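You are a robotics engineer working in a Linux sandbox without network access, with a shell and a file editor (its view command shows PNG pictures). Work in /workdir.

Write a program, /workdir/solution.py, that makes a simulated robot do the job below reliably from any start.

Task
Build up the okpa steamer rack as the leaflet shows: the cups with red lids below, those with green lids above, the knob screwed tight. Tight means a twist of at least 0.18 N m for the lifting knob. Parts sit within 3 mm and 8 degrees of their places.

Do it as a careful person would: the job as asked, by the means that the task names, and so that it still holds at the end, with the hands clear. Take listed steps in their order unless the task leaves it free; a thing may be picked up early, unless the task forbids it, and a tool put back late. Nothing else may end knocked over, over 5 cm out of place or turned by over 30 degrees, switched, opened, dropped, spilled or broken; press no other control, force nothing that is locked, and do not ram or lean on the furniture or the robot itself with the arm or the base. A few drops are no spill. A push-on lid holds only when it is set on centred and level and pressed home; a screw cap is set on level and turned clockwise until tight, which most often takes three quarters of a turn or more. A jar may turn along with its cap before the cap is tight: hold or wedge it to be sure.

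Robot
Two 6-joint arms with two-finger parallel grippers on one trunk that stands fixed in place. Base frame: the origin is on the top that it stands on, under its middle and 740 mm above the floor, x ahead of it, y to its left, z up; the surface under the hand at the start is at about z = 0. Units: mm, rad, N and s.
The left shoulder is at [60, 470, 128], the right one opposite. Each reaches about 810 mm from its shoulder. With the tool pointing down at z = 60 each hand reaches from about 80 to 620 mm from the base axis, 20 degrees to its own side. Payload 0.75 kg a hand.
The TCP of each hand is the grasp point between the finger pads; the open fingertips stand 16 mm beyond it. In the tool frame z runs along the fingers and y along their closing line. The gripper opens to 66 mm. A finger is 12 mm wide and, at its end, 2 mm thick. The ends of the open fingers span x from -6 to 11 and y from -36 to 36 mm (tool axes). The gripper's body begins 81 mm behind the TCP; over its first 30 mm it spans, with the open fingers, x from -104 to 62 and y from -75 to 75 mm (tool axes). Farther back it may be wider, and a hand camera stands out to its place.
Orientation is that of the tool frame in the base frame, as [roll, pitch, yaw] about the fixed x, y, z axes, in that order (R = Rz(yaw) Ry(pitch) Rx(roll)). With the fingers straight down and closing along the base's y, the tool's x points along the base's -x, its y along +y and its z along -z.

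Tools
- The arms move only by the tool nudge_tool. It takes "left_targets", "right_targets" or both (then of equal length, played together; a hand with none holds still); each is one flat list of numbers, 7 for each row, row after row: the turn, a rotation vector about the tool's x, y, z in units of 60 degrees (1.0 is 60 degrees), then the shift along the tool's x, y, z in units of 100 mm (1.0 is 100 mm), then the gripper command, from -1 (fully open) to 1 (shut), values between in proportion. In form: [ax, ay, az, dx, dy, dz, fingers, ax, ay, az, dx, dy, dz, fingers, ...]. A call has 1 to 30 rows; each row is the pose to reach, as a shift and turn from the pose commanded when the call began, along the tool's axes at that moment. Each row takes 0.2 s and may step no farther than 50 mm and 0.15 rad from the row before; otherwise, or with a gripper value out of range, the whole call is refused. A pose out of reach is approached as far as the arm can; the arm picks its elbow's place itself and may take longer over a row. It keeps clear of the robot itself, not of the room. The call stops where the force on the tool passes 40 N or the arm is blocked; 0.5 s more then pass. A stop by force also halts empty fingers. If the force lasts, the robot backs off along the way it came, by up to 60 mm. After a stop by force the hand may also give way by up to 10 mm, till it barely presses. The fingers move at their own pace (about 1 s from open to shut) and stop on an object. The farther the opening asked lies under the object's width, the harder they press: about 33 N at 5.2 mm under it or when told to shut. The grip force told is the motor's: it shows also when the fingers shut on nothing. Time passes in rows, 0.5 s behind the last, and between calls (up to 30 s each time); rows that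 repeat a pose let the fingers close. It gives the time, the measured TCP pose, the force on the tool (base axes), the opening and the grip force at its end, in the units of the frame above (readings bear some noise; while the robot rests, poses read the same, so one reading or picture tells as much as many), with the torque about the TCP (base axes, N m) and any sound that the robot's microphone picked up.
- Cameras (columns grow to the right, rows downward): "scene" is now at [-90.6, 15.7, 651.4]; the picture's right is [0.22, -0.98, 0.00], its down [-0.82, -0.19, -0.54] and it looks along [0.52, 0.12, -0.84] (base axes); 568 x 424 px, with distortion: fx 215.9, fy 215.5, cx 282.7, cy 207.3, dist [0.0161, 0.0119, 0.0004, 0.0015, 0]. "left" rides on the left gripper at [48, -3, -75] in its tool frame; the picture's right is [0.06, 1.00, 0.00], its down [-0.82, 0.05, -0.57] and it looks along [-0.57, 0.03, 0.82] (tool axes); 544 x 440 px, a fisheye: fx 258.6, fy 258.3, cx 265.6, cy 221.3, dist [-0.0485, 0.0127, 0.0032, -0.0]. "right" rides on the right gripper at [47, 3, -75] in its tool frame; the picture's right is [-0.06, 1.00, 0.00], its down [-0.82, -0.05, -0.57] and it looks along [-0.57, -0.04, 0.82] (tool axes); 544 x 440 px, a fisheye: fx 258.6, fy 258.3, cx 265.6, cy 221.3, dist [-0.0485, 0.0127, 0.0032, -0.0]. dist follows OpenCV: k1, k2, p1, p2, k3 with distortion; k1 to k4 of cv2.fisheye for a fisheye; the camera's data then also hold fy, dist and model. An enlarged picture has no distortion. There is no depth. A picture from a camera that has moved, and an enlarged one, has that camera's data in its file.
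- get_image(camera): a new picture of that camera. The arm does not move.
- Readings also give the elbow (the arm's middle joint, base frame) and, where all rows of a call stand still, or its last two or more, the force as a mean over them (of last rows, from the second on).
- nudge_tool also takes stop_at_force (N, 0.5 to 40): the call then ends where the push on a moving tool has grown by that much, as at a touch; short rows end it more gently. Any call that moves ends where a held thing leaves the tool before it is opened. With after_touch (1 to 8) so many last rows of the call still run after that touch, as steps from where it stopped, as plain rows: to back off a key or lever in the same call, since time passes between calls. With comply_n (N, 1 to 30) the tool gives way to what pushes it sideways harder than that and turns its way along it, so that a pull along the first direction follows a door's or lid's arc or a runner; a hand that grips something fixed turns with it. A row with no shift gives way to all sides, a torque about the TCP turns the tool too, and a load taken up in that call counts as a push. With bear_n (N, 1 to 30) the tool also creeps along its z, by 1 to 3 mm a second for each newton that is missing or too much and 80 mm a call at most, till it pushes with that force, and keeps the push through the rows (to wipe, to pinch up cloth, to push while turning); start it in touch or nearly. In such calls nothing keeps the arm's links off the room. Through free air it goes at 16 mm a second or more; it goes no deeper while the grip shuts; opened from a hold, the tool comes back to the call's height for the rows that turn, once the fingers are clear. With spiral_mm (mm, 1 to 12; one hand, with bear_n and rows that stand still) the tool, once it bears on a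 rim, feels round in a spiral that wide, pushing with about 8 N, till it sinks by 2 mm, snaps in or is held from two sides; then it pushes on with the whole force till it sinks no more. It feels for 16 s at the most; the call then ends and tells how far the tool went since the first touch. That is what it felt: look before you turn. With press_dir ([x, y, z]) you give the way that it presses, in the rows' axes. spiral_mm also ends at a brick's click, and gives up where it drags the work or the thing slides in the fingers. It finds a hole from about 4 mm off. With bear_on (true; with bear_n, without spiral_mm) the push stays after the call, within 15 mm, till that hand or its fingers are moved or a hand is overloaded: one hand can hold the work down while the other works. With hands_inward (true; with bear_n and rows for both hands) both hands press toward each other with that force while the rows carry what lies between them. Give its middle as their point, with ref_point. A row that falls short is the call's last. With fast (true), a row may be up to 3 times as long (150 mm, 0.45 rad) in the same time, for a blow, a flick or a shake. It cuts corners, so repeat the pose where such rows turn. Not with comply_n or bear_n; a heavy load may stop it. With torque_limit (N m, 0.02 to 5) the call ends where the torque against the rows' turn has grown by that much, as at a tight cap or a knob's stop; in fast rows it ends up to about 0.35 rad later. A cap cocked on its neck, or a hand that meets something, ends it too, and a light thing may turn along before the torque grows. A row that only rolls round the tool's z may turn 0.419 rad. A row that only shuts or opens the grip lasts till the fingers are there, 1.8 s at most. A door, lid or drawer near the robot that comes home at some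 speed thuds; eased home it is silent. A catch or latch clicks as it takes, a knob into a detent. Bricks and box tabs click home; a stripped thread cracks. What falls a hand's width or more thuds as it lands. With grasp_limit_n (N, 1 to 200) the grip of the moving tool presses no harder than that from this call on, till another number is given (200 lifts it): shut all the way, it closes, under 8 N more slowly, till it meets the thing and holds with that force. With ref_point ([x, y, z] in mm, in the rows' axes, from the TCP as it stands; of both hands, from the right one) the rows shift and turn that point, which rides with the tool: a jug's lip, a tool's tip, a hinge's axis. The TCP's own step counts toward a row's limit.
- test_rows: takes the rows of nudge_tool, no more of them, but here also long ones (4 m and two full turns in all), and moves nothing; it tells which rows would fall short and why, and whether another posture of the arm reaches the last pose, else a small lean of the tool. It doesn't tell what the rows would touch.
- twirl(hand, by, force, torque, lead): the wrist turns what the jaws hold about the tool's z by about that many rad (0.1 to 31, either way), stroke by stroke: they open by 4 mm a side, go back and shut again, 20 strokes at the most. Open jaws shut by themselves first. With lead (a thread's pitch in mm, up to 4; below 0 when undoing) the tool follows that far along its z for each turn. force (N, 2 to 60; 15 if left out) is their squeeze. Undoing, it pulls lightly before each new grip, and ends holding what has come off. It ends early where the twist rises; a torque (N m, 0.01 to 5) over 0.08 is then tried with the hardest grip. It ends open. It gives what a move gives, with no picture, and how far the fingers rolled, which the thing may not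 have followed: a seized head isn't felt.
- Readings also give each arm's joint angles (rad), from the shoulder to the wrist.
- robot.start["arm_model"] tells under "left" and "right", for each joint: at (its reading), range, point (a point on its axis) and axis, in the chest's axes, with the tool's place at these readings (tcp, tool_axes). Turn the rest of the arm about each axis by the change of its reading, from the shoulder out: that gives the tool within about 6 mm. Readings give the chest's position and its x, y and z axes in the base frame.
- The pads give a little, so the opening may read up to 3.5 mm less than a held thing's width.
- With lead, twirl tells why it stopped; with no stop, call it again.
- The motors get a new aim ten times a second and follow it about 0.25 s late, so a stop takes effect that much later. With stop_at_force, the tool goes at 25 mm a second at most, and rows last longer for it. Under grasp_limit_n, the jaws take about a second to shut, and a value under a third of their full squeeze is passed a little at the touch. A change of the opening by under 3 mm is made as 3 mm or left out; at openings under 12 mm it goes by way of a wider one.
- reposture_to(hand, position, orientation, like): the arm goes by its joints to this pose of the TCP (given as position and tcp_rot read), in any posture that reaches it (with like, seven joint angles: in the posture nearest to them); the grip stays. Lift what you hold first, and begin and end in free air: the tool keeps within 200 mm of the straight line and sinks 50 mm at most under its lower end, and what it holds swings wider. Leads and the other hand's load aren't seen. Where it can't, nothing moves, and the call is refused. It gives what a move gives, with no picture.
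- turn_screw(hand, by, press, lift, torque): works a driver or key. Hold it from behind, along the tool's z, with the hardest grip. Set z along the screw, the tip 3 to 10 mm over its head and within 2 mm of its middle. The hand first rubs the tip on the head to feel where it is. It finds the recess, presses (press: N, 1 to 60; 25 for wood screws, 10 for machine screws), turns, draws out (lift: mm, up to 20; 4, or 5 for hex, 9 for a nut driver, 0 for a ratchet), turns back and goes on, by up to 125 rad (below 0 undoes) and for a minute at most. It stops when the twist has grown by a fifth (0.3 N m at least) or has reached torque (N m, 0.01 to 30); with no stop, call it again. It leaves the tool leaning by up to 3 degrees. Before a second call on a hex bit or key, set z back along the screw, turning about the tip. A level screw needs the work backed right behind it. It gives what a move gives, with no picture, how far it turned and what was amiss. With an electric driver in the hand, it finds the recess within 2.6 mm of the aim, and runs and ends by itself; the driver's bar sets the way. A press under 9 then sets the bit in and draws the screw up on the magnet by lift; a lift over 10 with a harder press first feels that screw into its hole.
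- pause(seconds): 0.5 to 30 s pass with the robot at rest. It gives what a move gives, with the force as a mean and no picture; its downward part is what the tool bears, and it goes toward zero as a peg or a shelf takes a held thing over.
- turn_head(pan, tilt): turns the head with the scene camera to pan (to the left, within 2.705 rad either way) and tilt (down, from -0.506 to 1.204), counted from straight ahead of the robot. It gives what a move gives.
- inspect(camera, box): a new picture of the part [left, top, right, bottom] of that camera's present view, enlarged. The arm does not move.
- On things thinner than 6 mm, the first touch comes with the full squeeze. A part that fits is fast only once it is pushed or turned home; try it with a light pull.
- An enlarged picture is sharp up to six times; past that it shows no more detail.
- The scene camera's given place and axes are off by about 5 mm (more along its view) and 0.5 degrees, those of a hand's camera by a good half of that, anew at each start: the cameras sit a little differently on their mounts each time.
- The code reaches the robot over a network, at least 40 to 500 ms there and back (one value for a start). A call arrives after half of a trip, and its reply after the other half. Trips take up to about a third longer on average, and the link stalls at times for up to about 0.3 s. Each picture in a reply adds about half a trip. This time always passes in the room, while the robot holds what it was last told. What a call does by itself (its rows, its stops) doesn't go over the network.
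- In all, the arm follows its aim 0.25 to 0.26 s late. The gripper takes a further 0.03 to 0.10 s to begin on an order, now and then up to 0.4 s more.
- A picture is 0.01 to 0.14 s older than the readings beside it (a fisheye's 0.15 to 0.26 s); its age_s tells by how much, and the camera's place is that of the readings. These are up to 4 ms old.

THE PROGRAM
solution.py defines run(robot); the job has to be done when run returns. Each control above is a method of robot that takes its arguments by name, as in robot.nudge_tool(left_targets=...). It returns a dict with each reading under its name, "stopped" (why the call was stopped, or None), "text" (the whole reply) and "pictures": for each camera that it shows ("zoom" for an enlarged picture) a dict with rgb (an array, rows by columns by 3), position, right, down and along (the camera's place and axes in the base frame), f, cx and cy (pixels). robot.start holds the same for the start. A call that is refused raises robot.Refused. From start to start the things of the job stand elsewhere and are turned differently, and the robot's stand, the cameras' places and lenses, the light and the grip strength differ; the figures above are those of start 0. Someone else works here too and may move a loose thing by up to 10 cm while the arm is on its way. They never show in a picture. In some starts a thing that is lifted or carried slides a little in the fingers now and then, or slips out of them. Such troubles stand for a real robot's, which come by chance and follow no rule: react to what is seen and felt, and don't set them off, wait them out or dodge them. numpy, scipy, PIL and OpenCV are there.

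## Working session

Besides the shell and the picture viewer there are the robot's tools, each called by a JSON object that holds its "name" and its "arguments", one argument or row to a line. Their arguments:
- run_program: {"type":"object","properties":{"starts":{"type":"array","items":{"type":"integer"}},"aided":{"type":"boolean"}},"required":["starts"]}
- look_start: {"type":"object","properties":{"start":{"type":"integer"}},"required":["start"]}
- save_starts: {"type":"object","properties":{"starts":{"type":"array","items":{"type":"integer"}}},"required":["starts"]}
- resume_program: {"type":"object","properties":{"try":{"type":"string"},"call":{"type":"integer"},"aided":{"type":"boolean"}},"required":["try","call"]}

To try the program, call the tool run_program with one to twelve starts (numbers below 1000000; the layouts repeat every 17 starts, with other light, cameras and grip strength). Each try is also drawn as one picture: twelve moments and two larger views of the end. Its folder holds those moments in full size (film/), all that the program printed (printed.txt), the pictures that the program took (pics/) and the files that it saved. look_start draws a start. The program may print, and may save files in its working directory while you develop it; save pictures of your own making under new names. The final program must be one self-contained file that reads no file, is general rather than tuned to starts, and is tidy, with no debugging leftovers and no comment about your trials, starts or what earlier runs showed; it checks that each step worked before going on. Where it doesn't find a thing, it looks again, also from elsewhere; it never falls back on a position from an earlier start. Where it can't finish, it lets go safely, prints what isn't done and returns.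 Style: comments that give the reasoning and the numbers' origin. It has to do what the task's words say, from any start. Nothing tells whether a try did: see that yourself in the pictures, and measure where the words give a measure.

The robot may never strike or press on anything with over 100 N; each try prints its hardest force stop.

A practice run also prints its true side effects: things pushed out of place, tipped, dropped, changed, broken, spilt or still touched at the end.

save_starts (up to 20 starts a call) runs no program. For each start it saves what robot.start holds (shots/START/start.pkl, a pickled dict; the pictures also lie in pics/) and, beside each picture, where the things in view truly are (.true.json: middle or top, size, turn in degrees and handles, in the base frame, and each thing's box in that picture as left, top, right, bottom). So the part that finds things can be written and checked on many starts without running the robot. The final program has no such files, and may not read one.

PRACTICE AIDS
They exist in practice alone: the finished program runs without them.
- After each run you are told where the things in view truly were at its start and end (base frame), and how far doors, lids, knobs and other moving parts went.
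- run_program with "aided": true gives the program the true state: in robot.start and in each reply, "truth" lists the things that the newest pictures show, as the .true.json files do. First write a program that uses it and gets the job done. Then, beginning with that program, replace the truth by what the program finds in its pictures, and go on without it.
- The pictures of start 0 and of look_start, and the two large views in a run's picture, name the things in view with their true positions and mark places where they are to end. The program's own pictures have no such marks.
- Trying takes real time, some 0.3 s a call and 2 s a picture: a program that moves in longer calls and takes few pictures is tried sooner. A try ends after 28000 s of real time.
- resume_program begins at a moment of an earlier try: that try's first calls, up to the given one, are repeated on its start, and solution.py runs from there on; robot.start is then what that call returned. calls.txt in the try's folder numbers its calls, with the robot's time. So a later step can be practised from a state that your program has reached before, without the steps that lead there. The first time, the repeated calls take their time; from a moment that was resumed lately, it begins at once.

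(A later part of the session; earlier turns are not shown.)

```bash
cd /workdir; cat src/a_geometry.py src/b_shapes.py
```

```text
"""Builds up the okpa steamer rack: tier, red cups, sleeve, tier, green cups, knob.

The arms are too soft and their readings too far off to work blind, so all
places come from pictures, by fitting the parts' outlines to the edges seen:

1. The scene camera finds the parts. Its frame, levelled to the table, is the world.
2. Each hand looks at those parts from several postures, which calibrates its arm.
3. Each part is measured again before it is gripped, once more in the fingers
   over its place, and a last time after it is let go.

Units are mm, rad, N and s. A pose is a 4 x 4 matrix. A part's own frame lies
in the middle of its underside, with z up its axis.
"""
import functools
import itertools
from collections import namedtuple

import cv2
import numpy as np
from numpy.linalg import inv, norm
from scipy.optimize import least_squares
from scipy.spatial import ConvexHull
from scipy.spatial.transform import Rotation

DEG = np.pi / 180
X, Y, Z = np.eye(3)


class Trouble(Exception):
    """A step did not work; the text says what was seen or felt."""


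# ---------------------------------------------------------------- geometry

def pose(at=(0, 0, 0), turn=(0, 0, 0)):
    """Poses from places and rotation vectors; leading dimensions broadcast."""
    at, turn = np.broadcast_arrays(np.asarray(at, float), np.asarray(turn, float))
    m = np.zeros(at.shape[:-1] + (4, 4))
    m[..., :3, :3] = Rotation.from_rotvec(turn.reshape(-1, 3).copy()).as_matrix().reshape(at.shape + (3,))
    m[..., :3, 3] = at
    m[..., 3, 3] = 1
    return m


def about(axis, angle):
    return pose(turn=np.multiply.outer(angle, axis))


def lifted(m, height):
    return pose(height * Z) @ m


def backed(tool, height):
    """As lifted; but fingers that close on a slant come and go square to it, or one would hit the part."""
    closing = tool[..., :3, 1]
    up = Z - closing * np.where(abs(closing[..., 2:]) > .15, closing[..., 2:], 0)
    return pose(height * up / np.maximum(up[..., 2:], .1)) @ tool


def place(m, points):
    """Points of the frame m, in the frame that m is given in."""
    return points @ np.swapaxes(m[..., :3, :3], -1, -2) + m[..., None, :3, 3]


def gap(a, b):
    """Shift and turn (six numbers, world axes) that take pose a to pose b."""
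    return np.r_[b[:3, 3] - a[:3, 3], Rotation.from_matrix(b[:3, :3] @ a[:3, :3].T).as_rotvec()]


def moved(m, step):
    """The inverse of gap: moved(a, gap(a, b)) is b."""
    return pose(m[:3, 3] + step[:3], step[3:]) @ pose(-m[:3, 3]) @ m


def heading(m):
    return np.arctan2(m[1, 0], m[0, 0])


def tilt(m):
    return np.arccos(np.clip(m[2, 2], -1, 1))


def unit(v):
    return v / (norm(v, axis=-1, keepdims=True) + 1e-12)


def wrap(angle, period=2 * np.pi):
    return (angle + period / 2) % period - period / 2


def ramp(value, low, high):
    return np.clip((value - low) / (high - low), 0, 1)


# ------------------------------------------------------------------ shapes

# What lies on the inner side of an edge. The last three tell an outline from the
# shadows and parallel edges near it; the others mirror too much to be relied on.
METAL, YELLOW, WHITE, DARK, RED, GREEN = range(6)


def ring(radius, z, x=0.0, y=0.0):
    """Points and tangents of a level circle."""
    count = int(12 * np.sqrt(radius))
    a = (np.arange(count) + .5) * 2 * np.pi / count
    out = np.c_[np.cos(a), np.sin(a), 0 * a]
    return radius * out + (x, y, z), np.cross(Z, out)


def line(a, b):
    """Points and tangents of a straight edge."""
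    a, b = np.array(a, float), np.array(b, float)
    count = int(2.6 * np.sqrt(norm(b - a)))
    share = (np.arange(count)[:, None] + .5) / count
    return a + share * (b - a), np.tile(unit(b - a), (count, 1))


class Shape:
    """A turned part, as the cameras see it and as it stands in the way.

    profiles: runs of (radius, z, colour of the face that follows), drawn upward.
    marks: further edges. solids: further cones (z0, r0, z1, r1, holes).
    plate: radius, thickness and holes (x, y, radius) of a disc at its foot.
    rough: how far the true outline may stray from this one; ribs: how much farther at its widest.
    """

    def __init__(self, profiles, marks=(), solids=(), plate=None, rough=.1, ribs=0.0):
        self.marks, self.rough, self.ribs = [(p, t, 0 * p) for p, t in marks], rough, ribs
        self.faces = [(a, b) for run in profiles for a, b in zip(run, run[1:]) if b[1] > a[1]]
        self.cones = [(a[1], a[0], b[1], b[0], ()) for a, b in self.faces] + list(solids)
        if plate:
            radius, top, holes = plate
            self.cones.append((0, radius, top, radius, holes))
            for outward, (x, y, r) in [(1, (0, 0, radius))] + [(-1, hole) for hole in holes]:
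                points, tangents = ring(r, top, x, y)
                self.marks.append((points, tangents, outward * np.cross(tangents, Z)))
        self.height = max(c[2] for c in self.cones)
        self.radius = max(max(c[1], c[3]) for c in self.cones)
        rims = []
        for run in profiles:
            for before, (r, z, colour), after in zip(run, run[1:], run[2:]):
                points, tangents = ring(r, z)
                out = np.cross(tangents, Z)
                back, on = (unit((v[0] - r) * out + (v[1] - z) * Z) for v in (before, after))
                rims.append((points, tangents, back, on, np.tile([before[2], colour], (len(out), 1))))
        self.rims = [np.concatenate(column) for column in zip(*rims)]
        self.skin = np.vstack([ring(r, z)[0][::3] for z0, r0, z1, r1, _ in self.cones
                               for r, z in ((r0, z0), (r1, z1))])

    def edges(self, eye):
        """Points, tangents, inward directions, colours and roughness of the edges that show from eye."""
        points, tangents, back, on, colours = self.rims
        sight = unit(eye - points)
        facing = np.c_[(np.cross(back, tangents) * sight).sum(1), (np.cross(tangents, on) * sight).sum(1)] > 0
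        # A top that is seen at under 30 degrees mirrors the room, whatever its colour.
        colours = np.where(((on[:, 2] == 0) & facing[:, 1] & (abs(sight[:, 2]) < .5))[:, None], METAL, colours)
        # A crease within one colour is too faint to use, except on metal.
        shows = facing.any(1) & ~(facing.all(1) & (colours[:, 0] == colours[:, 1]) & (colours[:, 0] != METAL))
        seen = np.where(facing, colours, -1)
        inward = np.where(seen[:, :1] >= seen[:, 1:], back, on)
        found = [(points[shows], tangents[shows], inward[shows], seen.max(1)[shows])]
        for (r0, z0, colour), (r1, z1, _) in self.faces:
            grazing = (r0 + (r1 - r0) * (eye[2] - z0) / (z1 - z0)) / (norm(eye[:2]) + 1e-9)
            if z1 - z0 > 3 and abs(grazing) < 1:
                for side in (-1, 1):
                    a = np.arctan2(eye[1], eye[0]) + side * np.arccos(grazing)
                    out = np.array([np.cos(a), np.sin(a), 0])
                    p, t = line(r0 * out + z0 * Z, r1 * out + z1 * Z)
                    found.append((p, t, 0 * p - out, np.full(len(p), colour)))
        found = [(*edge, self.rough + self.ribs * (norm(edge[0][:, :2], axis=1) > self.radius - .1)) for edge in found]
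        # Where a plate's wall shows, its bevel and its lower edge crowd round the upper one.
        found += [(p, t, t, np.full(len(p), METAL), self.rough + .7 * ramp((wall * unit(eye - p)).sum(1), 0, .2))
                  for p, t, wall in self.marks]
        return [np.concatenate(column) for column in zip(*found)]

    def hides(self, points, eye):
        """Which points the part hides from eye. It is shrunk by 0.3 mm, so as to keep its own outline."""
        ray = unit(eye - points)
        rise = np.where(abs(ray[:, 2]) < 1e-6, 1e-6, ray[:, 2])
        hidden = np.zeros(len(points), bool)
        for z0, r0, z1, r1, holes in self.cones:
            ends = np.sort((np.array([[z0 + .1], [z1 - .1]]) - points[:, 2]) / rise, axis=0)
            ends = np.clip(ends, .3, norm(eye - points, axis=1))
            slope = (r1 - r0) / (z1 - z0)
            wide, widens = r0 - .3 + slope * (points[:, 2] - z0), slope * rise
            a = (ray[:, :2] ** 2).sum(1) - widens ** 2
            b = (points[:, :2] * ray[:, :2]).sum(1) - wide * widens
            for t in (*ends, np.clip(-b / np.maximum(a, 1e-9), *ends)):
                at = points[:, :2] + t[:, None] * ray[:, :2]
                inside = (ends[1] > ends[0]) & (norm(at, axis=1) < wide + t * widens)
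                for x, y, r in holes:
                    inside &= norm(at - (x, y), axis=1) > r + .3
                hidden |= inside
        return hidden

    def distance(self, points):
        """How far points lie outside the part, holes counted as filled."""
        r, z = np.hypot(points[..., 0], points[..., 1]), points[..., 2]
        least = np.inf
        for z0, r0, z1, r1, _ in self.cones:
            side, end = r - np.interp(z, (z0, z1), (r0, r1)), np.maximum(z0 - z, z - z1)
            outside = np.hypot(np.maximum(side, 0), np.maximum(end, 0))
            least = np.minimum(least, outside + np.minimum(np.maximum(side, end), 0))
        return least


class Block:
    """A convex piece of the robot, given by its two ends (z, x from, x to, y from, y to)."""

    def __init__(self, *ends, spacing=8):
        ends = np.array(ends, float)
        size = np.ptp(ends[:, 1:3]), np.ptp(ends[:, 3:]), np.ptp(ends[:, 0])
        grid = np.array(list(itertools.product(*(np.linspace(0, 1, int(s / spacing) + 2) for s in size))))
        u, v, w = grid[(grid % 1 == 0).any(1)].T
        z, x0, x1, y0, y1 = (ends[0] + np.outer(w, ends[1] - ends[0])).T
        self.skin = np.c_[x0 + u * (x1 - x0), y0 + v * (y1 - y0), z]
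        self.planes = np.unique(ConvexHull(self.skin).equations.round(5), axis=0)

    def hides(self, points, eye):
        """As Shape.hides, but grown by 1.5 mm, so that the piece's own outline isn't taken for a part's."""
        normals, offsets = self.planes[:, :3], self.planes[:, 3] - 1.5
        at_eye = normals @ eye + offsets
        if at_eye.max() < 10:       # the camera's own housing
            return np.zeros(len(points), bool)
        at_point = points @ normals.T + offsets
        crossing = at_point / (at_point - at_eye + 1e-9)
        enters = np.where(at_eye < at_point, crossing, 0).max(1)
        leaves = np.where(at_eye >= at_point, crossing, 1).min(1)
        return np.maximum(enters, 0) < np.minimum(leaves, 1)


class Thing:
    """A shape at a pose."""

    def __init__(self, shape, at, kind=None):
        self.shape, self.pose, self.kind = shape, at, kind
        self.shown = 0.0        # in the last fit: the share of its outline that was in view
        self.support = 0.0      # and the share of that which lay on edges
        self.origin = at        # where it was last taken from
        self.carrier = None     # once it is in the rack: what holds it, a tier or the stand
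        self.seat = None        # and its pose in the frame of that

    @property
    def middle(self):
        return self.pose[:3, 3] + self.pose[:3, 2] * self.shape.height / 2

    @property
    def skin(self):
        return place(self.pose, self.shape.skin)

    def distance(self, points):
        return self.shape.distance(place(inv(self.pose), points))


# The parts' sizes, as fitted to their outlines in enlarged pictures.
PLATE, HUB, SLEEVE, COLLAR, STUD_TOP = 2.6, 30.0, 40.0, 44.4, 158.7
ROD_TOP = COLLAR + HUB + SLEEVE + HUB       # where the knob ends up
THREAD_TOP = 150.4                          # down to here the knob slides over the stud
SQUARE_TOP = 138.0                          # above this the rod tapers
CUP_SHOULDER = 29.5                         # a cup hangs in its hole by this step
BOARD = 9.0                                 # the wooden boards that parts may stand on
HOLES = [(58.8 * np.cos(a), 58.8 * np.sin(a), 25.1) for a in np.array([45, 135, 225, 315]) * DEG]
SQUARE = np.array([(1, 1), (-1, 1), (-1, -1), (1, -1)])


def cup_shape(lid):
    return Shape([[(0, .5, YELLOW), (20.1, .5, YELLOW), (24.9, CUP_SHOULDER, WHITE), (27.5, CUP_SHOULDER, WHITE),
                   (27.75, 40.8, lid), (28.05, 50.5, lid), (27.05, 51.5, lid), (0, 51.5, lid)]], rough=.2)


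SHAPES = {
    'stand': Shape([[(11.85, 4.8, METAL), (11.85, COLLAR, METAL), (0, COLLAR, METAL)],
                    [(2.85, ROD_TOP, METAL), (2.85, STUD_TOP - 1, METAL), (2, STUD_TOP, METAL)]],
                   marks=[line((*5 * c, COLLAR), (*5 * c, SQUARE_TOP)) for c in SQUARE],
                   solids=[(COLLAR, 5.2, 141, 5.2, ())], plate=(89.68, 4.8, ())),
    'tier': Shape([[(11.9, PLATE, METAL), (11.9, HUB, METAL), (0, HUB, METAL)]],
                  marks=[line((*4.9 * SQUARE[i - 1], HUB), (*4.9 * SQUARE[i], HUB)) for i in range(4)],
                  plate=(93.8, PLATE, HOLES)),
    'red cup': cup_shape(RED),
    'green cup': cup_shape(GREEN),
    'sleeve': Shape([[(0, 0, METAL), (13, 0, METAL), (13, SLEEVE, METAL), (0, SLEEVE, METAL)]],
                    marks=[ring(7, 0), ring(7, SLEEVE)]),
    'knob': Shape([[(r, z, DARK) for r, z in ((0, 0), (16.2, 0), (17.15, 3.5), (17.15, 24.3), (15, 28), (0, 28))]],
                  rough=.15, ribs=.5),      # ten ribs stand out to a radius of 18
}
BORE = Shape([[(0, 0, DARK), (3, 0, DARK), (3, .2, DARK), (0, .2, DARK)]])      # the black hole in the knob's underside


def column(x, y, z, height, radius, narrowing=0):
    profile = [(0, 0, METAL), (radius, 0, METAL), (radius - narrowing, height, METAL), (0, height, METAL)]
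    return Thing(Shape([profile]), pose((x, y, z)))


# What the arms keep clear of besides the parts, with margins round what the pictures show of it.
# Wide columns stand for flat faces.
FIXTURES = [column(0, 0, 0, 30, 50), column(0, 0, 0, 700, 30),      # the robot's trunk
            column(9540, 0, 0, 270, 9000, 80),                      # the table's far side, where the leaflet leans back
            column(300, -9590, 0, 2000, 9000)]                      # the wall on the right
FOOT = [column(0, 0, 0, 87, 107), column(0, 0, 0, 170, 58)]         # an arm's; test_rows counts its plate that high
```

```bash
cd /workdir; cat src/c_vision.py
```

```text
# ------------------------------------------------------------------ vision

# A thing's visible edge points in space and in the picture, and what share of all its edges they are.
Outline = namedtuple('Outline', 'points uv normals colours rough shown')


class View:
    """A picture with its camera's pose, and the pieces of the robot that were in the way."""

    def __init__(self, picture, at, blockers=()):
        self.rgb, self.pose, self.blockers = picture['rgb'], at, list(blockers)
        self.focal = np.array([picture['f'], picture.get('fy', picture['f'])])
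        self.centre = np.array([picture['cx'], picture['cy']])
        self.model, self.dist = picture.get('model'), picture.get('dist')
        smooth = cv2.GaussianBlur(self.rgb.astype(np.float32), (0, 0), .7)
        self.tone = 20 * np.sqrt(smooth + 10)       # evens out the grain between dark and bright
        # Shares of the brightness don't depend on the light. Red minus green reads
        # 0.47 on a red lid, -0.31 on a green one and under 0.1 on all else.
        r, g, b = np.moveaxis(smooth, -1, 0)
        total = r + g + b + 30
        warm = (r - g) / total
        self.colours = {RED: ramp(warm, .15, .35), GREEN: ramp(-warm, .08, .24), DARK: -1.5 * np.log(total)}
        self.fields = {}

    def pixels(self, points):
        p = place(inv(self.pose), points)
        if self.model == 'fisheye':
            off = np.hypot(p[..., 0], p[..., 1]) + 1e-9
            angle = np.arctan2(off, p[..., 2])
            u = p[..., :2] * (angle * np.polyval([*self.dist[::-1], 1], angle ** 2) / off)[..., None]
        else:
            u = p[..., :2] / np.maximum(p[..., 2:], 1)
            if self.model:
                k1, k2, p1, p2, k3 = self.dist
                x, y, rr = u[..., 0], u[..., 1], (u ** 2).sum(-1)
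                u = u * np.polyval([k3, k2, k1, 1], rr)[..., None] + np.stack(
                    [2 * p1 * x * y + p2 * (rr + 2 * x * x), 2 * p2 * x * y + p1 * (rr + 2 * y * y)], -1)
        return u * self.focal + self.centre

    def covers(self, uv):
        inside = ((uv > 3) & (uv < np.array(self.rgb.shape[1::-1]) - 4)).all(-1)
        if self.model == 'fisheye':     # its picture is round
            inside &= norm(uv - self.centre, axis=-1) < .48 * self.rgb.shape[1]
        return inside

    def outline(self, thing, others=None):
        """The thing's visible edges. Without others, only its own body counts as hiding them."""
        eye = self.pose[:3, 3]
        own = inv(thing.pose)
        points, tangents, inward, colours, rough = thing.shape.edges(place(own, eye)[0])
        keep = np.flatnonzero(~thing.shape.hides(points, place(own, eye)[0]))
        uv = self.pixels(place(thing.pose, points))
        # Points that crowd within 3 pixels tell no more than one does.
        keep = keep[np.unique(uv[keep] // 3 @ (1, 1e4), return_index=True)[1]]
        whole = max(len(keep), 1)
        if others is not None:
            keep = keep[self.covers(uv[keep])]
            for other in (*others, *self.blockers):
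                if other is not thing and len(keep):
                    back = inv(other.pose)
                    keep = keep[~other.shape.hides(place(back @ thing.pose, points[keep]), place(back, eye)[0])]
        points, uv = points[keep], uv[keep]
        along, inward = (self.pixels(place(thing.pose, points + .1 * d[keep])) - uv for d in (tangents, inward))
        normals = unit(along)[:, ::-1] * (1, -1)
        normals[(inward * normals).sum(1) > 0] *= -1
        return Outline(place(thing.pose, points), uv, normals, colours[keep], rough[keep], len(keep) / whole)

    def crossings(self, uv, normals, colours, span):
        """Offsets and weights of the four best edges within span pixels along each normal."""
        steps = np.arange(-span - 3, span + 3.1, .5)
        along = normals[:, None, ::-1] * (1, -1)

        def profile(image, aside):
            grid = (uv[:, None] + steps[:, None] * normals[:, None] + aside * along).astype(np.float32)
            return cv2.remap(image, grid, None, cv2.INTER_CUBIC, borderMode=cv2.BORDER_REPLICATE)

        tone = np.mean([profile(self.tone, aside) for aside in (-1.5, 0, 1.5)], axis=0)
        slope = norm(tone[:, 2:] - tone[:, :-2], axis=2)
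        left, mid, right = slope[:, 4:-6], slope[:, 5:-5], slope[:, 6:-4]
        # The grain makes slopes of about 2; stronger edges count more, up to a point.
        weights = ((mid >= left) & (mid > right)) * np.sqrt(ramp(mid, 2.5, 20))
        offsets = steps[6:-6] + .25 * (left - right) / np.minimum(left - 2 * mid + right, -1e-6)
        for colour in set(colours) & set(self.colours):
            share = profile(self.colours[colour], 0)[colours == colour]
            weights[colours == colour] *= ramp(share[:, :-12] - share[:, 12:], .1, .5)
        best = np.argsort(-weights, axis=1)[:, :4]
        return np.take_along_axis(offsets, best, 1), np.take_along_axis(weights, best, 1)

    def match(self, things, others):
        """How much edge there is right under the things' outlines."""
        total = 0.0
        for outline in (self.outline(thing, others) for thing in things):
            if outline.shown:
                offsets, weights = self.crossings(*outline[1:4], 3)
                total += (weights * np.exp(-.5 * (offsets / .7) ** 2)).max(1).sum()
        return total

    def field(self, colour):
        """The edges' directions as vectors of length up to 1; with doubled angles where their sign is unknown."""
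        if colour not in self.fields:
            image = self.colours.get(colour, self.tone)
            gx, gy = (cv2.Sobel(image, cv2.CV_32F, *order) / 8 for order in ((1, 0), (0, 1)))
            if colour in self.colours:
                field = -np.dstack([gx, gy]) / np.sqrt(gx * gx + gy * gy + .06 ** 2)[..., None]
            else:
                xx, xy, yy = (cv2.GaussianBlur((a * b).sum(2), (0, 0), .8) for a, b in ((gx, gx), (gx, gy), (gy, gy)))
                field = np.dstack([xx - yy, 2 * xy]) / (xx + yy + 3 ** 2)[..., None]
            self.fields[colour] = cv2.GaussianBlur(field, (0, 0), .6)
        return self.fields[colour]

    def slide(self, uv, normals, colours, span):
        """Slides an outline over the picture by up to span pixels: the best score (up to 1) and its shift."""
        if len(uv) == 0:
            return 0.0, np.zeros(2)
        uv = np.rint(uv).astype(int)
        corner, size = uv.min(0), np.ptp(uv, axis=0) + 1
        doubled = np.c_[normals[:, 0] ** 2 - normals[:, 1] ** 2, 2 * normals.prod(1)]
        colours = np.maximum(colours, WHITE)        # the edges without a sign share one field
        scores = 0
        for colour in set(colours):
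            these = colours == colour
            stencil = np.zeros((size[1], size[0], 2), np.float32)
            np.add.at(stencil, tuple((uv - corner)[these].T[::-1]), (doubled if colour == WHITE else normals)[these])
            patch = cv2.warpAffine(self.field(colour), np.c_[np.eye(2), span - corner], (size + 2 * span).tolist(),
                                   flags=cv2.INTER_NEAREST)
            scores = scores + cv2.matchTemplate(patch, stencil, cv2.TM_CCORR)
        v, u = np.unravel_index(scores.argmax(), scores.shape)
        return scores[v, u] / len(uv), np.array([u, v]) - span


class Freedom:
    """Lets some things and views move together in a fit, by about spread: shift and turn in the axes of pivot."""

    def __init__(self, members, pivot, spread):
        self.members, self.pivot, self.spread = members, pivot, np.array(spread, float)


def alone(thing, shift, turn, rise=None, spin=None):
    """The freedom of a single thing in world axes; rise and spin are for z where they differ."""
    rise, spin = shift if rise is None else rise, turn if spin is None else spin
    return Freedom([thing], pose(thing.middle), [shift, shift, rise, turn, turn, spin])


def fit(views, things, freedoms, others=(), span=8):
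    """Moves what is free until the things' outlines lie on the edges in the views.

    Each outline point is drawn to the edges near it, at first to all within span
    pixels and at last only to those within one. Returns the covariance of the
    freedoms and leaves each thing's support and shown share with it.
    """
    spread = np.concatenate([f.spread for f in freedoms])
    used = np.zeros(len(spread))            # in units of spread, so the prior is the identity
    knowledge = np.eye(len(spread))
    for reach in [span] + [s for s in (12, 8, 5, 3) if s < span] + [3]:
        slopes, offsets, weights, slack, owners = [], [], [], [], []
        for thing in things:
            thing.support = thing.shown = 0.0
            for view in views:
                points, uv, normals, colours, rough, shown = view.outline(thing, (*things, *others))
                if len(points) == 0:
                    continue
                thing.shown = max(thing.shown, shown)
                pull = np.stack([((view.pixels(points + .01 * axis) - uv) * normals).sum(1) / .01
                                 for axis in (X, Y, Z)], 1)
                slopes.append(np.hstack([
                    ((thing in f.members) - (view in f.members)) * part @ f.pivot[:3, :3]
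                    for f in freedoms for part in (pull, np.cross(points - f.pivot[:3, 3], pull))]) * spread)
                offset, weight = view.crossings(uv, normals, colours, reach)
                offsets.append(offset)
                weights.append(weight)
                slack.append((rough * norm(pull, axis=1))[:, None])
                owners += [thing] * len(points)
        if not owners:
            break
        slopes, offsets, weights, slack = map(np.vstack, (slopes, offsets, weights, slack))
        step = np.zeros(len(spread))
        for blur in np.geomspace(reach / 2, max(reach / 6, .7), 10):
            blur = np.hypot(blur, slack)
            near = weights * np.exp(-.5 * ((offsets - (slopes @ step)[:, None]) / blur) ** 2)
            near /= (near.sum(1, keepdims=True) + .15) * (2 * blur) ** 2     # 0.15: the edge may be missing
            knowledge = slopes.T @ (slopes * near.sum(1)[:, None]) + np.eye(len(spread))
            step = np.linalg.solve(knowledge, slopes.T @ (near * offsets).sum(1) - used)
        used += step
        for f, change in zip(freedoms, (step * spread).reshape(-1, 6)):
            change = f.pivot @ pose(change[:3], change[3:]) @ inv(f.pivot)
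            for member in f.members:
                member.pose = change @ member.pose
        matched = ((abs(offsets - (slopes @ step)[:, None]) < 1 + 1.5 * slack) * ramp(weights, 0, .5)).max(1)
        for thing in set(owners):
            thing.support = matched[[owner is thing for owner in owners]].mean()
    return inv(knowledge) * np.outer(spread, spread)


def refit(views, thing, freedoms, others, guesses=()):
    """Seeks a poorly fitting thing at the guessed poses, and farther round. Tells whether it was moved.

    freedoms(spread) gives the ways in which it may move. With more room an outline
    may settle on other edges, so the farther place has to fit clearly better.
    """
    first = best = dict(vars(thing))
    score = thing.support
    wide, = freedoms(4)
    steps = np.diag(wide.spread * (1.5, 1.5, 1.5, 2, 2, 2))[wide.spread > (3, 3, 3, 5 * DEG, 5 * DEG, 5 * DEG)]
    around = [wide.pivot @ pose(step[:3], step[3:]) @ inv(wide.pivot) @ thing.pose for step in (*steps, *-steps)]
    for handicap, start, spread in [(.06, thing.pose, 4)] + [(.12, start, 2) for start in (*guesses, *around)]:
        if score < 1 - handicap:
            thing.pose = start
            fit(views, [thing], freedoms(spread), others, 16)
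            if thing.support - handicap > score and thing.shown > .7 * first['shown']:
                best, score = dict(vars(thing)), thing.support - handicap
    vars(thing).update(best)
    return best is not first


def locate(view, things):
    """Finds a hand camera's pose from known things, though it be 10 degrees off. Returns its covariance, or None."""
    start, tries = view.pose, []
    for roll in np.array([-4, 0, 4]) * DEG:
        view.pose = start @ about(Z, roll)
        outlines = [view.outline(thing, things)[1:4] for thing in things]
        uv, normals, colours = map(np.concatenate, zip(*outlines))
        middle = norm(uv - view.centre, axis=1) < 220       # here a turn of the camera only shifts the picture
        score, shift = view.slide(uv[middle], normals[middle], colours[middle], 45)
        tries.append((score, view.pose @ pose(turn=np.r_[shift[1], -shift[0], 0] / view.focal[0])))
    view.pose = max(tries, key=lambda pair: pair[0])[1]
    for span in (20, 5):
        covariance = fit([view], things, [Freedom([view], pose(view.pose[:3, 3]), [12] * 3 + [3 * DEG] * 3)], span=span)
    shown = sum(thing.shown for thing in things)
    return covariance if shown > 1.5 and sum(thing.support * thing.shown for thing in things) > .7 * shown else None


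TABLE = np.array([[-60, -640], [640, 760]])     # the part of the table that is searched: all that the arms reach
GRAIN = 1.25                                    # mm of table per pixel of a plan view


def plan_view(views):
    """Joins views taken from one point into one that looks straight down; level circles stay circles in it."""
    eye = views[0].pose[:3, 3]
    rows, columns = ((TABLE[1] - TABLE[0]) / GRAIN).astype(int)
    v, u = np.mgrid[:rows, :columns]
    ground = np.dstack([TABLE[1, 0] - GRAIN * v, TABLE[1, 1] - GRAIN * u, 0 * u])
    total, weight = np.zeros((rows, columns, 3)), np.full((rows, columns, 1), 1e-9)
    for view in views:
        uv = view.pixels(ground)
        margin = np.minimum(uv, np.array(view.rgb.shape[1::-1]) - uv).min(2)
        share = (view.covers(uv) * ramp(margin, 0, 30))[..., None]       # feathered, so seams make no edges
        total += share * cv2.remap(view.rgb, uv.astype(np.float32), None, cv2.INTER_CUBIC)
        weight += share
    at = pose(eye)
    at[:3, :3] = np.array([-Y, -X, -Z]).T
    cy, cx = (TABLE[1] - eye[:2]) / GRAIN
    return View({'rgb': total / weight, 'f': eye[2] / GRAIN, 'cx': cx, 'cy': cy}, at, views[0].blockers)


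def resting(shape, lean, direction):
    """A part's pose on the table, its middle over the origin and its axis leaning toward direction."""
    m = about(Z, direction) @ about(Y, lean) @ pose(-shape.height / 2 * Z)
    return lifted(m, -place(m, shape.skin)[:, 2].min())


def ways_to_lie(kind):
    """Pairs of lean and direction. A tapered cup lies at 75 degrees; a tier repeats every quarter turn."""
    if kind == 'stand':
        return [(0, 0)]
    if kind == 'tier':
        return [(0, a) for a in np.arange(0, 90, 7.5) * DEG]
    if 'cup' in kind:
        return [(0, 0), (np.pi, 0)] + [(75 * DEG, a) for a in np.arange(0, 360, 15) * DEG]
    return [(0, 0)] + [(np.pi / 2, a) for a in np.arange(0, 180, 15) * DEG]


def perches(cup):
    """Poses of a cup that lies askew in a hole, against its right pose there: at each lean, as deep as it can sink."""
    rim = ring(HOLES[0][2], CUP_SHOULDER)[0]
    middles = np.stack(np.meshgrid(np.arange(-20, 21, 2), 0, CUP_SHOULDER + np.arange(38, -5, -1)), -1)[0]
    poses = []
    for lean in np.arange(15, 180, 15) * DEG:
        tries = pose(middles, lean * Y) @ pose(-cup.height / 2 * Z)
        depths = (cup.distance(place(inv(tries), rim)).min(-1) > 0).cumprod(1).sum(1)
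        poses += list(about(Z, np.arange(0, 360, 15) * DEG) @ tries[depths.argmax(), depths.max() - 1])
    return np.array(poses)


def align(view, thing, span, others=None):
    """Shifts a thing over the table, by up to span mm, to where its outline fits best. Returns the score."""
    _, uv, normals, colours, _, shown = view.outline(thing, others)
    per_mm = (view.pixels(thing.middle + np.array([X, Y])) - view.pixels(thing.middle[None])).T
    score, shift = view.slide(uv, normals, colours, int(min(span * norm(per_mm, 2), 150)))
    thing.pose = pose((*np.linalg.lstsq(per_mm, shift, rcond=.05)[0], 0)) @ thing.pose
    return score * ramp(shown, 0, .6)


def on_floors(view, thing, others):
    """Poses for a part that rests on the table or on a board, shifted by up to 20 mm to fit the view."""
    others, poses = [other for other in others if other is not thing], []
    for floor in (0, BOARD):
        probe = Thing(thing.shape, lifted(thing.pose, floor - thing.skin[:, 2].min()))
        align(view, probe, 20, others)
        poses.append(probe.pose)
        if thing.kind == 'knob':        # seen on a slant from afar, it looks much the same standing and lying
            standing, *lying = ways_to_lie('knob')
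            ways = lying if abs(thing.pose[2, 2]) > .7 else [standing]
            poses.append(guess(view, 'knob', floor, thing.middle, 20, ways, others)[1].pose)
    return poses


def bore_score(views, end, others):
    """How well the knob's bore shows in its face at the pose end, or NaN if no view is good enough to tell."""
    scores = []
    for view in views:
        _, uv, normals, colours, _, shown = view.outline(Thing(BORE, end), others)
        # Seen at under 30 degrees, the face mirrors the room and its rim crowds the bore.
        if shown > .9 and unit((view.pose - end)[:3, 3]) @ end[:3, 2] > .5:
            scores.append(view.slide(uv, normals, colours, 5)[0])
    return max(scores, default=np.nan)


def turn_over(views, thing, others):
    """The knob's outline is alike both ways up, so its pose is reversed if its ends belie it."""
    if thing.kind == 'knob':
        top, bottom = thing.pose @ pose(thing.shape.height * Z), thing.pose @ about(X, np.pi)
        # The bore scores over 0.9, the plain top under 0.35.
        if bore_score(views, top, others) > .7 or bore_score(views, bottom, others) < .4:
            thing.pose = top @ about(X, np.pi)


def guess(view, kind, floor, spot, span, ways, others=None):
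    """Tries a part lying in some ways at the height floor, within span mm of spot: the best score and its part."""
    found = []
    for lean, direction in ways:
        thing = Thing(SHAPES[kind], pose((*spot[:2], floor)) @ resting(SHAPES[kind], lean, direction), kind)
        found.append((align(view, thing, span, others) - .04 * (lean > 0), thing))      # in doubt it stands
    return max(found, key=lambda pair: pair[0])


def peaks(plan, depth, least, apart, height=0):
    """The deepest spots in a map of depths over a plan view, so far apart, as places at that height."""
    eye, spots = plan.pose[:3, 3], []
    while depth.max() > least:
        v, u = np.unravel_index(depth.argmax(), depth.shape)
        spots.append(eye[:2] - ((u, v) - plan.centre)[::-1] * (eye[2] - height) / plan.focal[0])
        cv2.circle(depth, (int(u), int(v)), int(apart / GRAIN), 0, -1)
    return spots


def depth_in(mask):
    return GRAIN * cv2.distanceTransform(mask.astype(np.uint8), cv2.DIST_L2, 3)


def spots_for(plan, kind, floor):
    """Where to look for a part, how far round each place, and lying in which ways."""
    span = 110 if SHAPES[kind].radius > 50 else 50
    everywhere = itertools.product(*(np.arange(low + span, high, 2 * span) for low, high in TABLE.T))
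    if 'cup' not in kind:
        return [(spot, span, ways_to_lie(kind)) for spot in everywhere]
    lids = plan.colours[RED if 'red' in kind else GREEN] > .5       # they give a cup away, unless it is upturned
    lids = peaks(plan, depth_in(lids), 3, 35, floor + 35)           # a lid seen edge on is still 11 mm wide
    return [(spot, 40, ways_to_lie(kind)) for spot in lids] + [(spot, span, [(np.pi, 0)]) for spot in everywhere]
```

```bash
cd /workdir; ls runs/051_start224 runs/052_start224 | head -80; cat runs/051_start224/printed.txt; wc -l runs/051_start224/calls.txt; grep -n -v -E "inspect|get_image" runs/051_start224/calls.txt | cut -c1-150 | tail -60
```

```text
runs/051_start224:
calls.txt
film.png
printed.txt
solution.py

runs/052_start224:
calls.txt
cp_000o.pkl
cp_152.pkl
cp_173.pkl
cp_188o.pkl
cp_201.pkl
cp_239.pkl
cp_277.pkl
cp_322.pkl
cp_357.pkl
cp_388.pkl
cp_426.pkl
film
film.png
log.pkl
look_156.jpg
look_159.jpg
look_164.jpg
look_168.jpg
look_173.jpg
look_178.jpg
look_181.jpg
look_206.jpg
look_209.jpg
look_214.jpg
look_218.jpg
look_222.jpg
look_226.jpg
look_239.jpg
look_247.jpg
look_250.jpg
look_256.jpg
look_260.jpg
look_263.jpg
look_266.jpg
look_273.jpg
look_277.jpg
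look_286.jpg
look_289.jpg
look_294.jpg
look_298.jpg
look_301.jpg
look_304.jpg
look_311.jpg
look_318.jpg
look_322.jpg
look_327.jpg
look_330.jpg
look_336.jpg
look_340.jpg
look_343.jpg
look_346.jpg
look_353.jpg
look_357.jpg
look_361.jpg
look_364.jpg
look_369.jpg
look_373.jpg
look_376.jpg
look_379.jpg
look_384.jpg
look_388.jpg
look_393.jpg
look_396.jpg
look_401.jpg
look_405.jpg
look_409.jpg
look_416.jpg
look_426.jpg
pics
plan_152.jpg
plan_201.jpg
printed.txt
Looking again: no grip takes the sleeve anywhere.
Looking again: no grip takes the sleeve anywhere.
Looking again: no grip takes the sleeve anywhere.
Looking again: no grip takes the sleeve anywhere.
Looking again: no grip takes the sleeve anywhere.
Looking again: no grip takes the sleeve anywhere.
Looking again: no grip takes the sleeve anywhere.
Looking again: no grip takes the sleeve anywhere.
Looking again: no grip takes the sleeve anywhere.
Not done: sleeve, tier, green cup, green cup, green cup, green cup, knob, tightening the knob.
404 runs/051_start224/calls.txt
222:222 354.0 s nudge_tool
225:225 357.2 s nudge_tool
228:228 360.1 s nudge_tool
229:229 361.6 s nudge_tool
230:230 364.0 s nudge_tool
234:234 369.9 s nudge_tool
237:237 373.3 s nudge_tool
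240:240 377.4 s nudge_tool
243:243 380.1 s nudge_tool
244:244 382.5 s nudge_tool
247:247 386.4 s test_rows
248:248 387.1 s test_rows
250:250 391.9 s nudge_tool
253:253 395.0 s nudge_tool
256:256 398.0 s nudge_tool
257:257 399.4 s nudge_tool
258:258 401.9 s nudge_tool
262:262 407.0 s nudge_tool
265:265 411.2 s nudge_tool
268:268 416.1 s nudge_tool
271:271 419.4 s nudge_tool
272:272 421.9 s nudge_tool
276:276 428.8 s nudge_tool
279:279 432.0 s nudge_tool
282:282 435.0 s nudge_tool
283:283 436.5 s nudge_tool
284:284 438.1 s nudge_tool
285:285 440.5 s nudge_tool
289:289 445.5 s nudge_tool
292:292 449.3 s nudge_tool
295:295 453.7 s nudge_tool
298:298 456.9 s nudge_tool
299:299 458.3 s nudge_tool
300:300 459.8 s nudge_tool
301:301 461.1 s nudge_tool
302:302 462.6 s nudge_tool
305:305 465.8 s nudge_tool
306:306 467.1 s nudge_tool
307:307 468.5 s nudge_tool
308:308 470.0 s nudge_tool
311:311 473.1 s nudge_tool
312:312 475.6 s nudge_tool
315:315 481.9 s pause
316:316 487.1 s nudge_tool
317:317 488.1 s nudge_tool
318:318 489.9 s pause
328:328 499.5 s pause
329:329 501.3 s pause
339:339 511.2 s pause
340:340 513.0 s pause
350:350 522.5 s pause
351:351 524.4 s pause
361:361 534.2 s pause
362:362 536.0 s pause
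372:372 546.0 s pause
373:373 547.8 s pause
383:383 557.6 s pause
384:384 559.4 s pause
394:394 569.3 s pause
395:395 571.1 s pause
```

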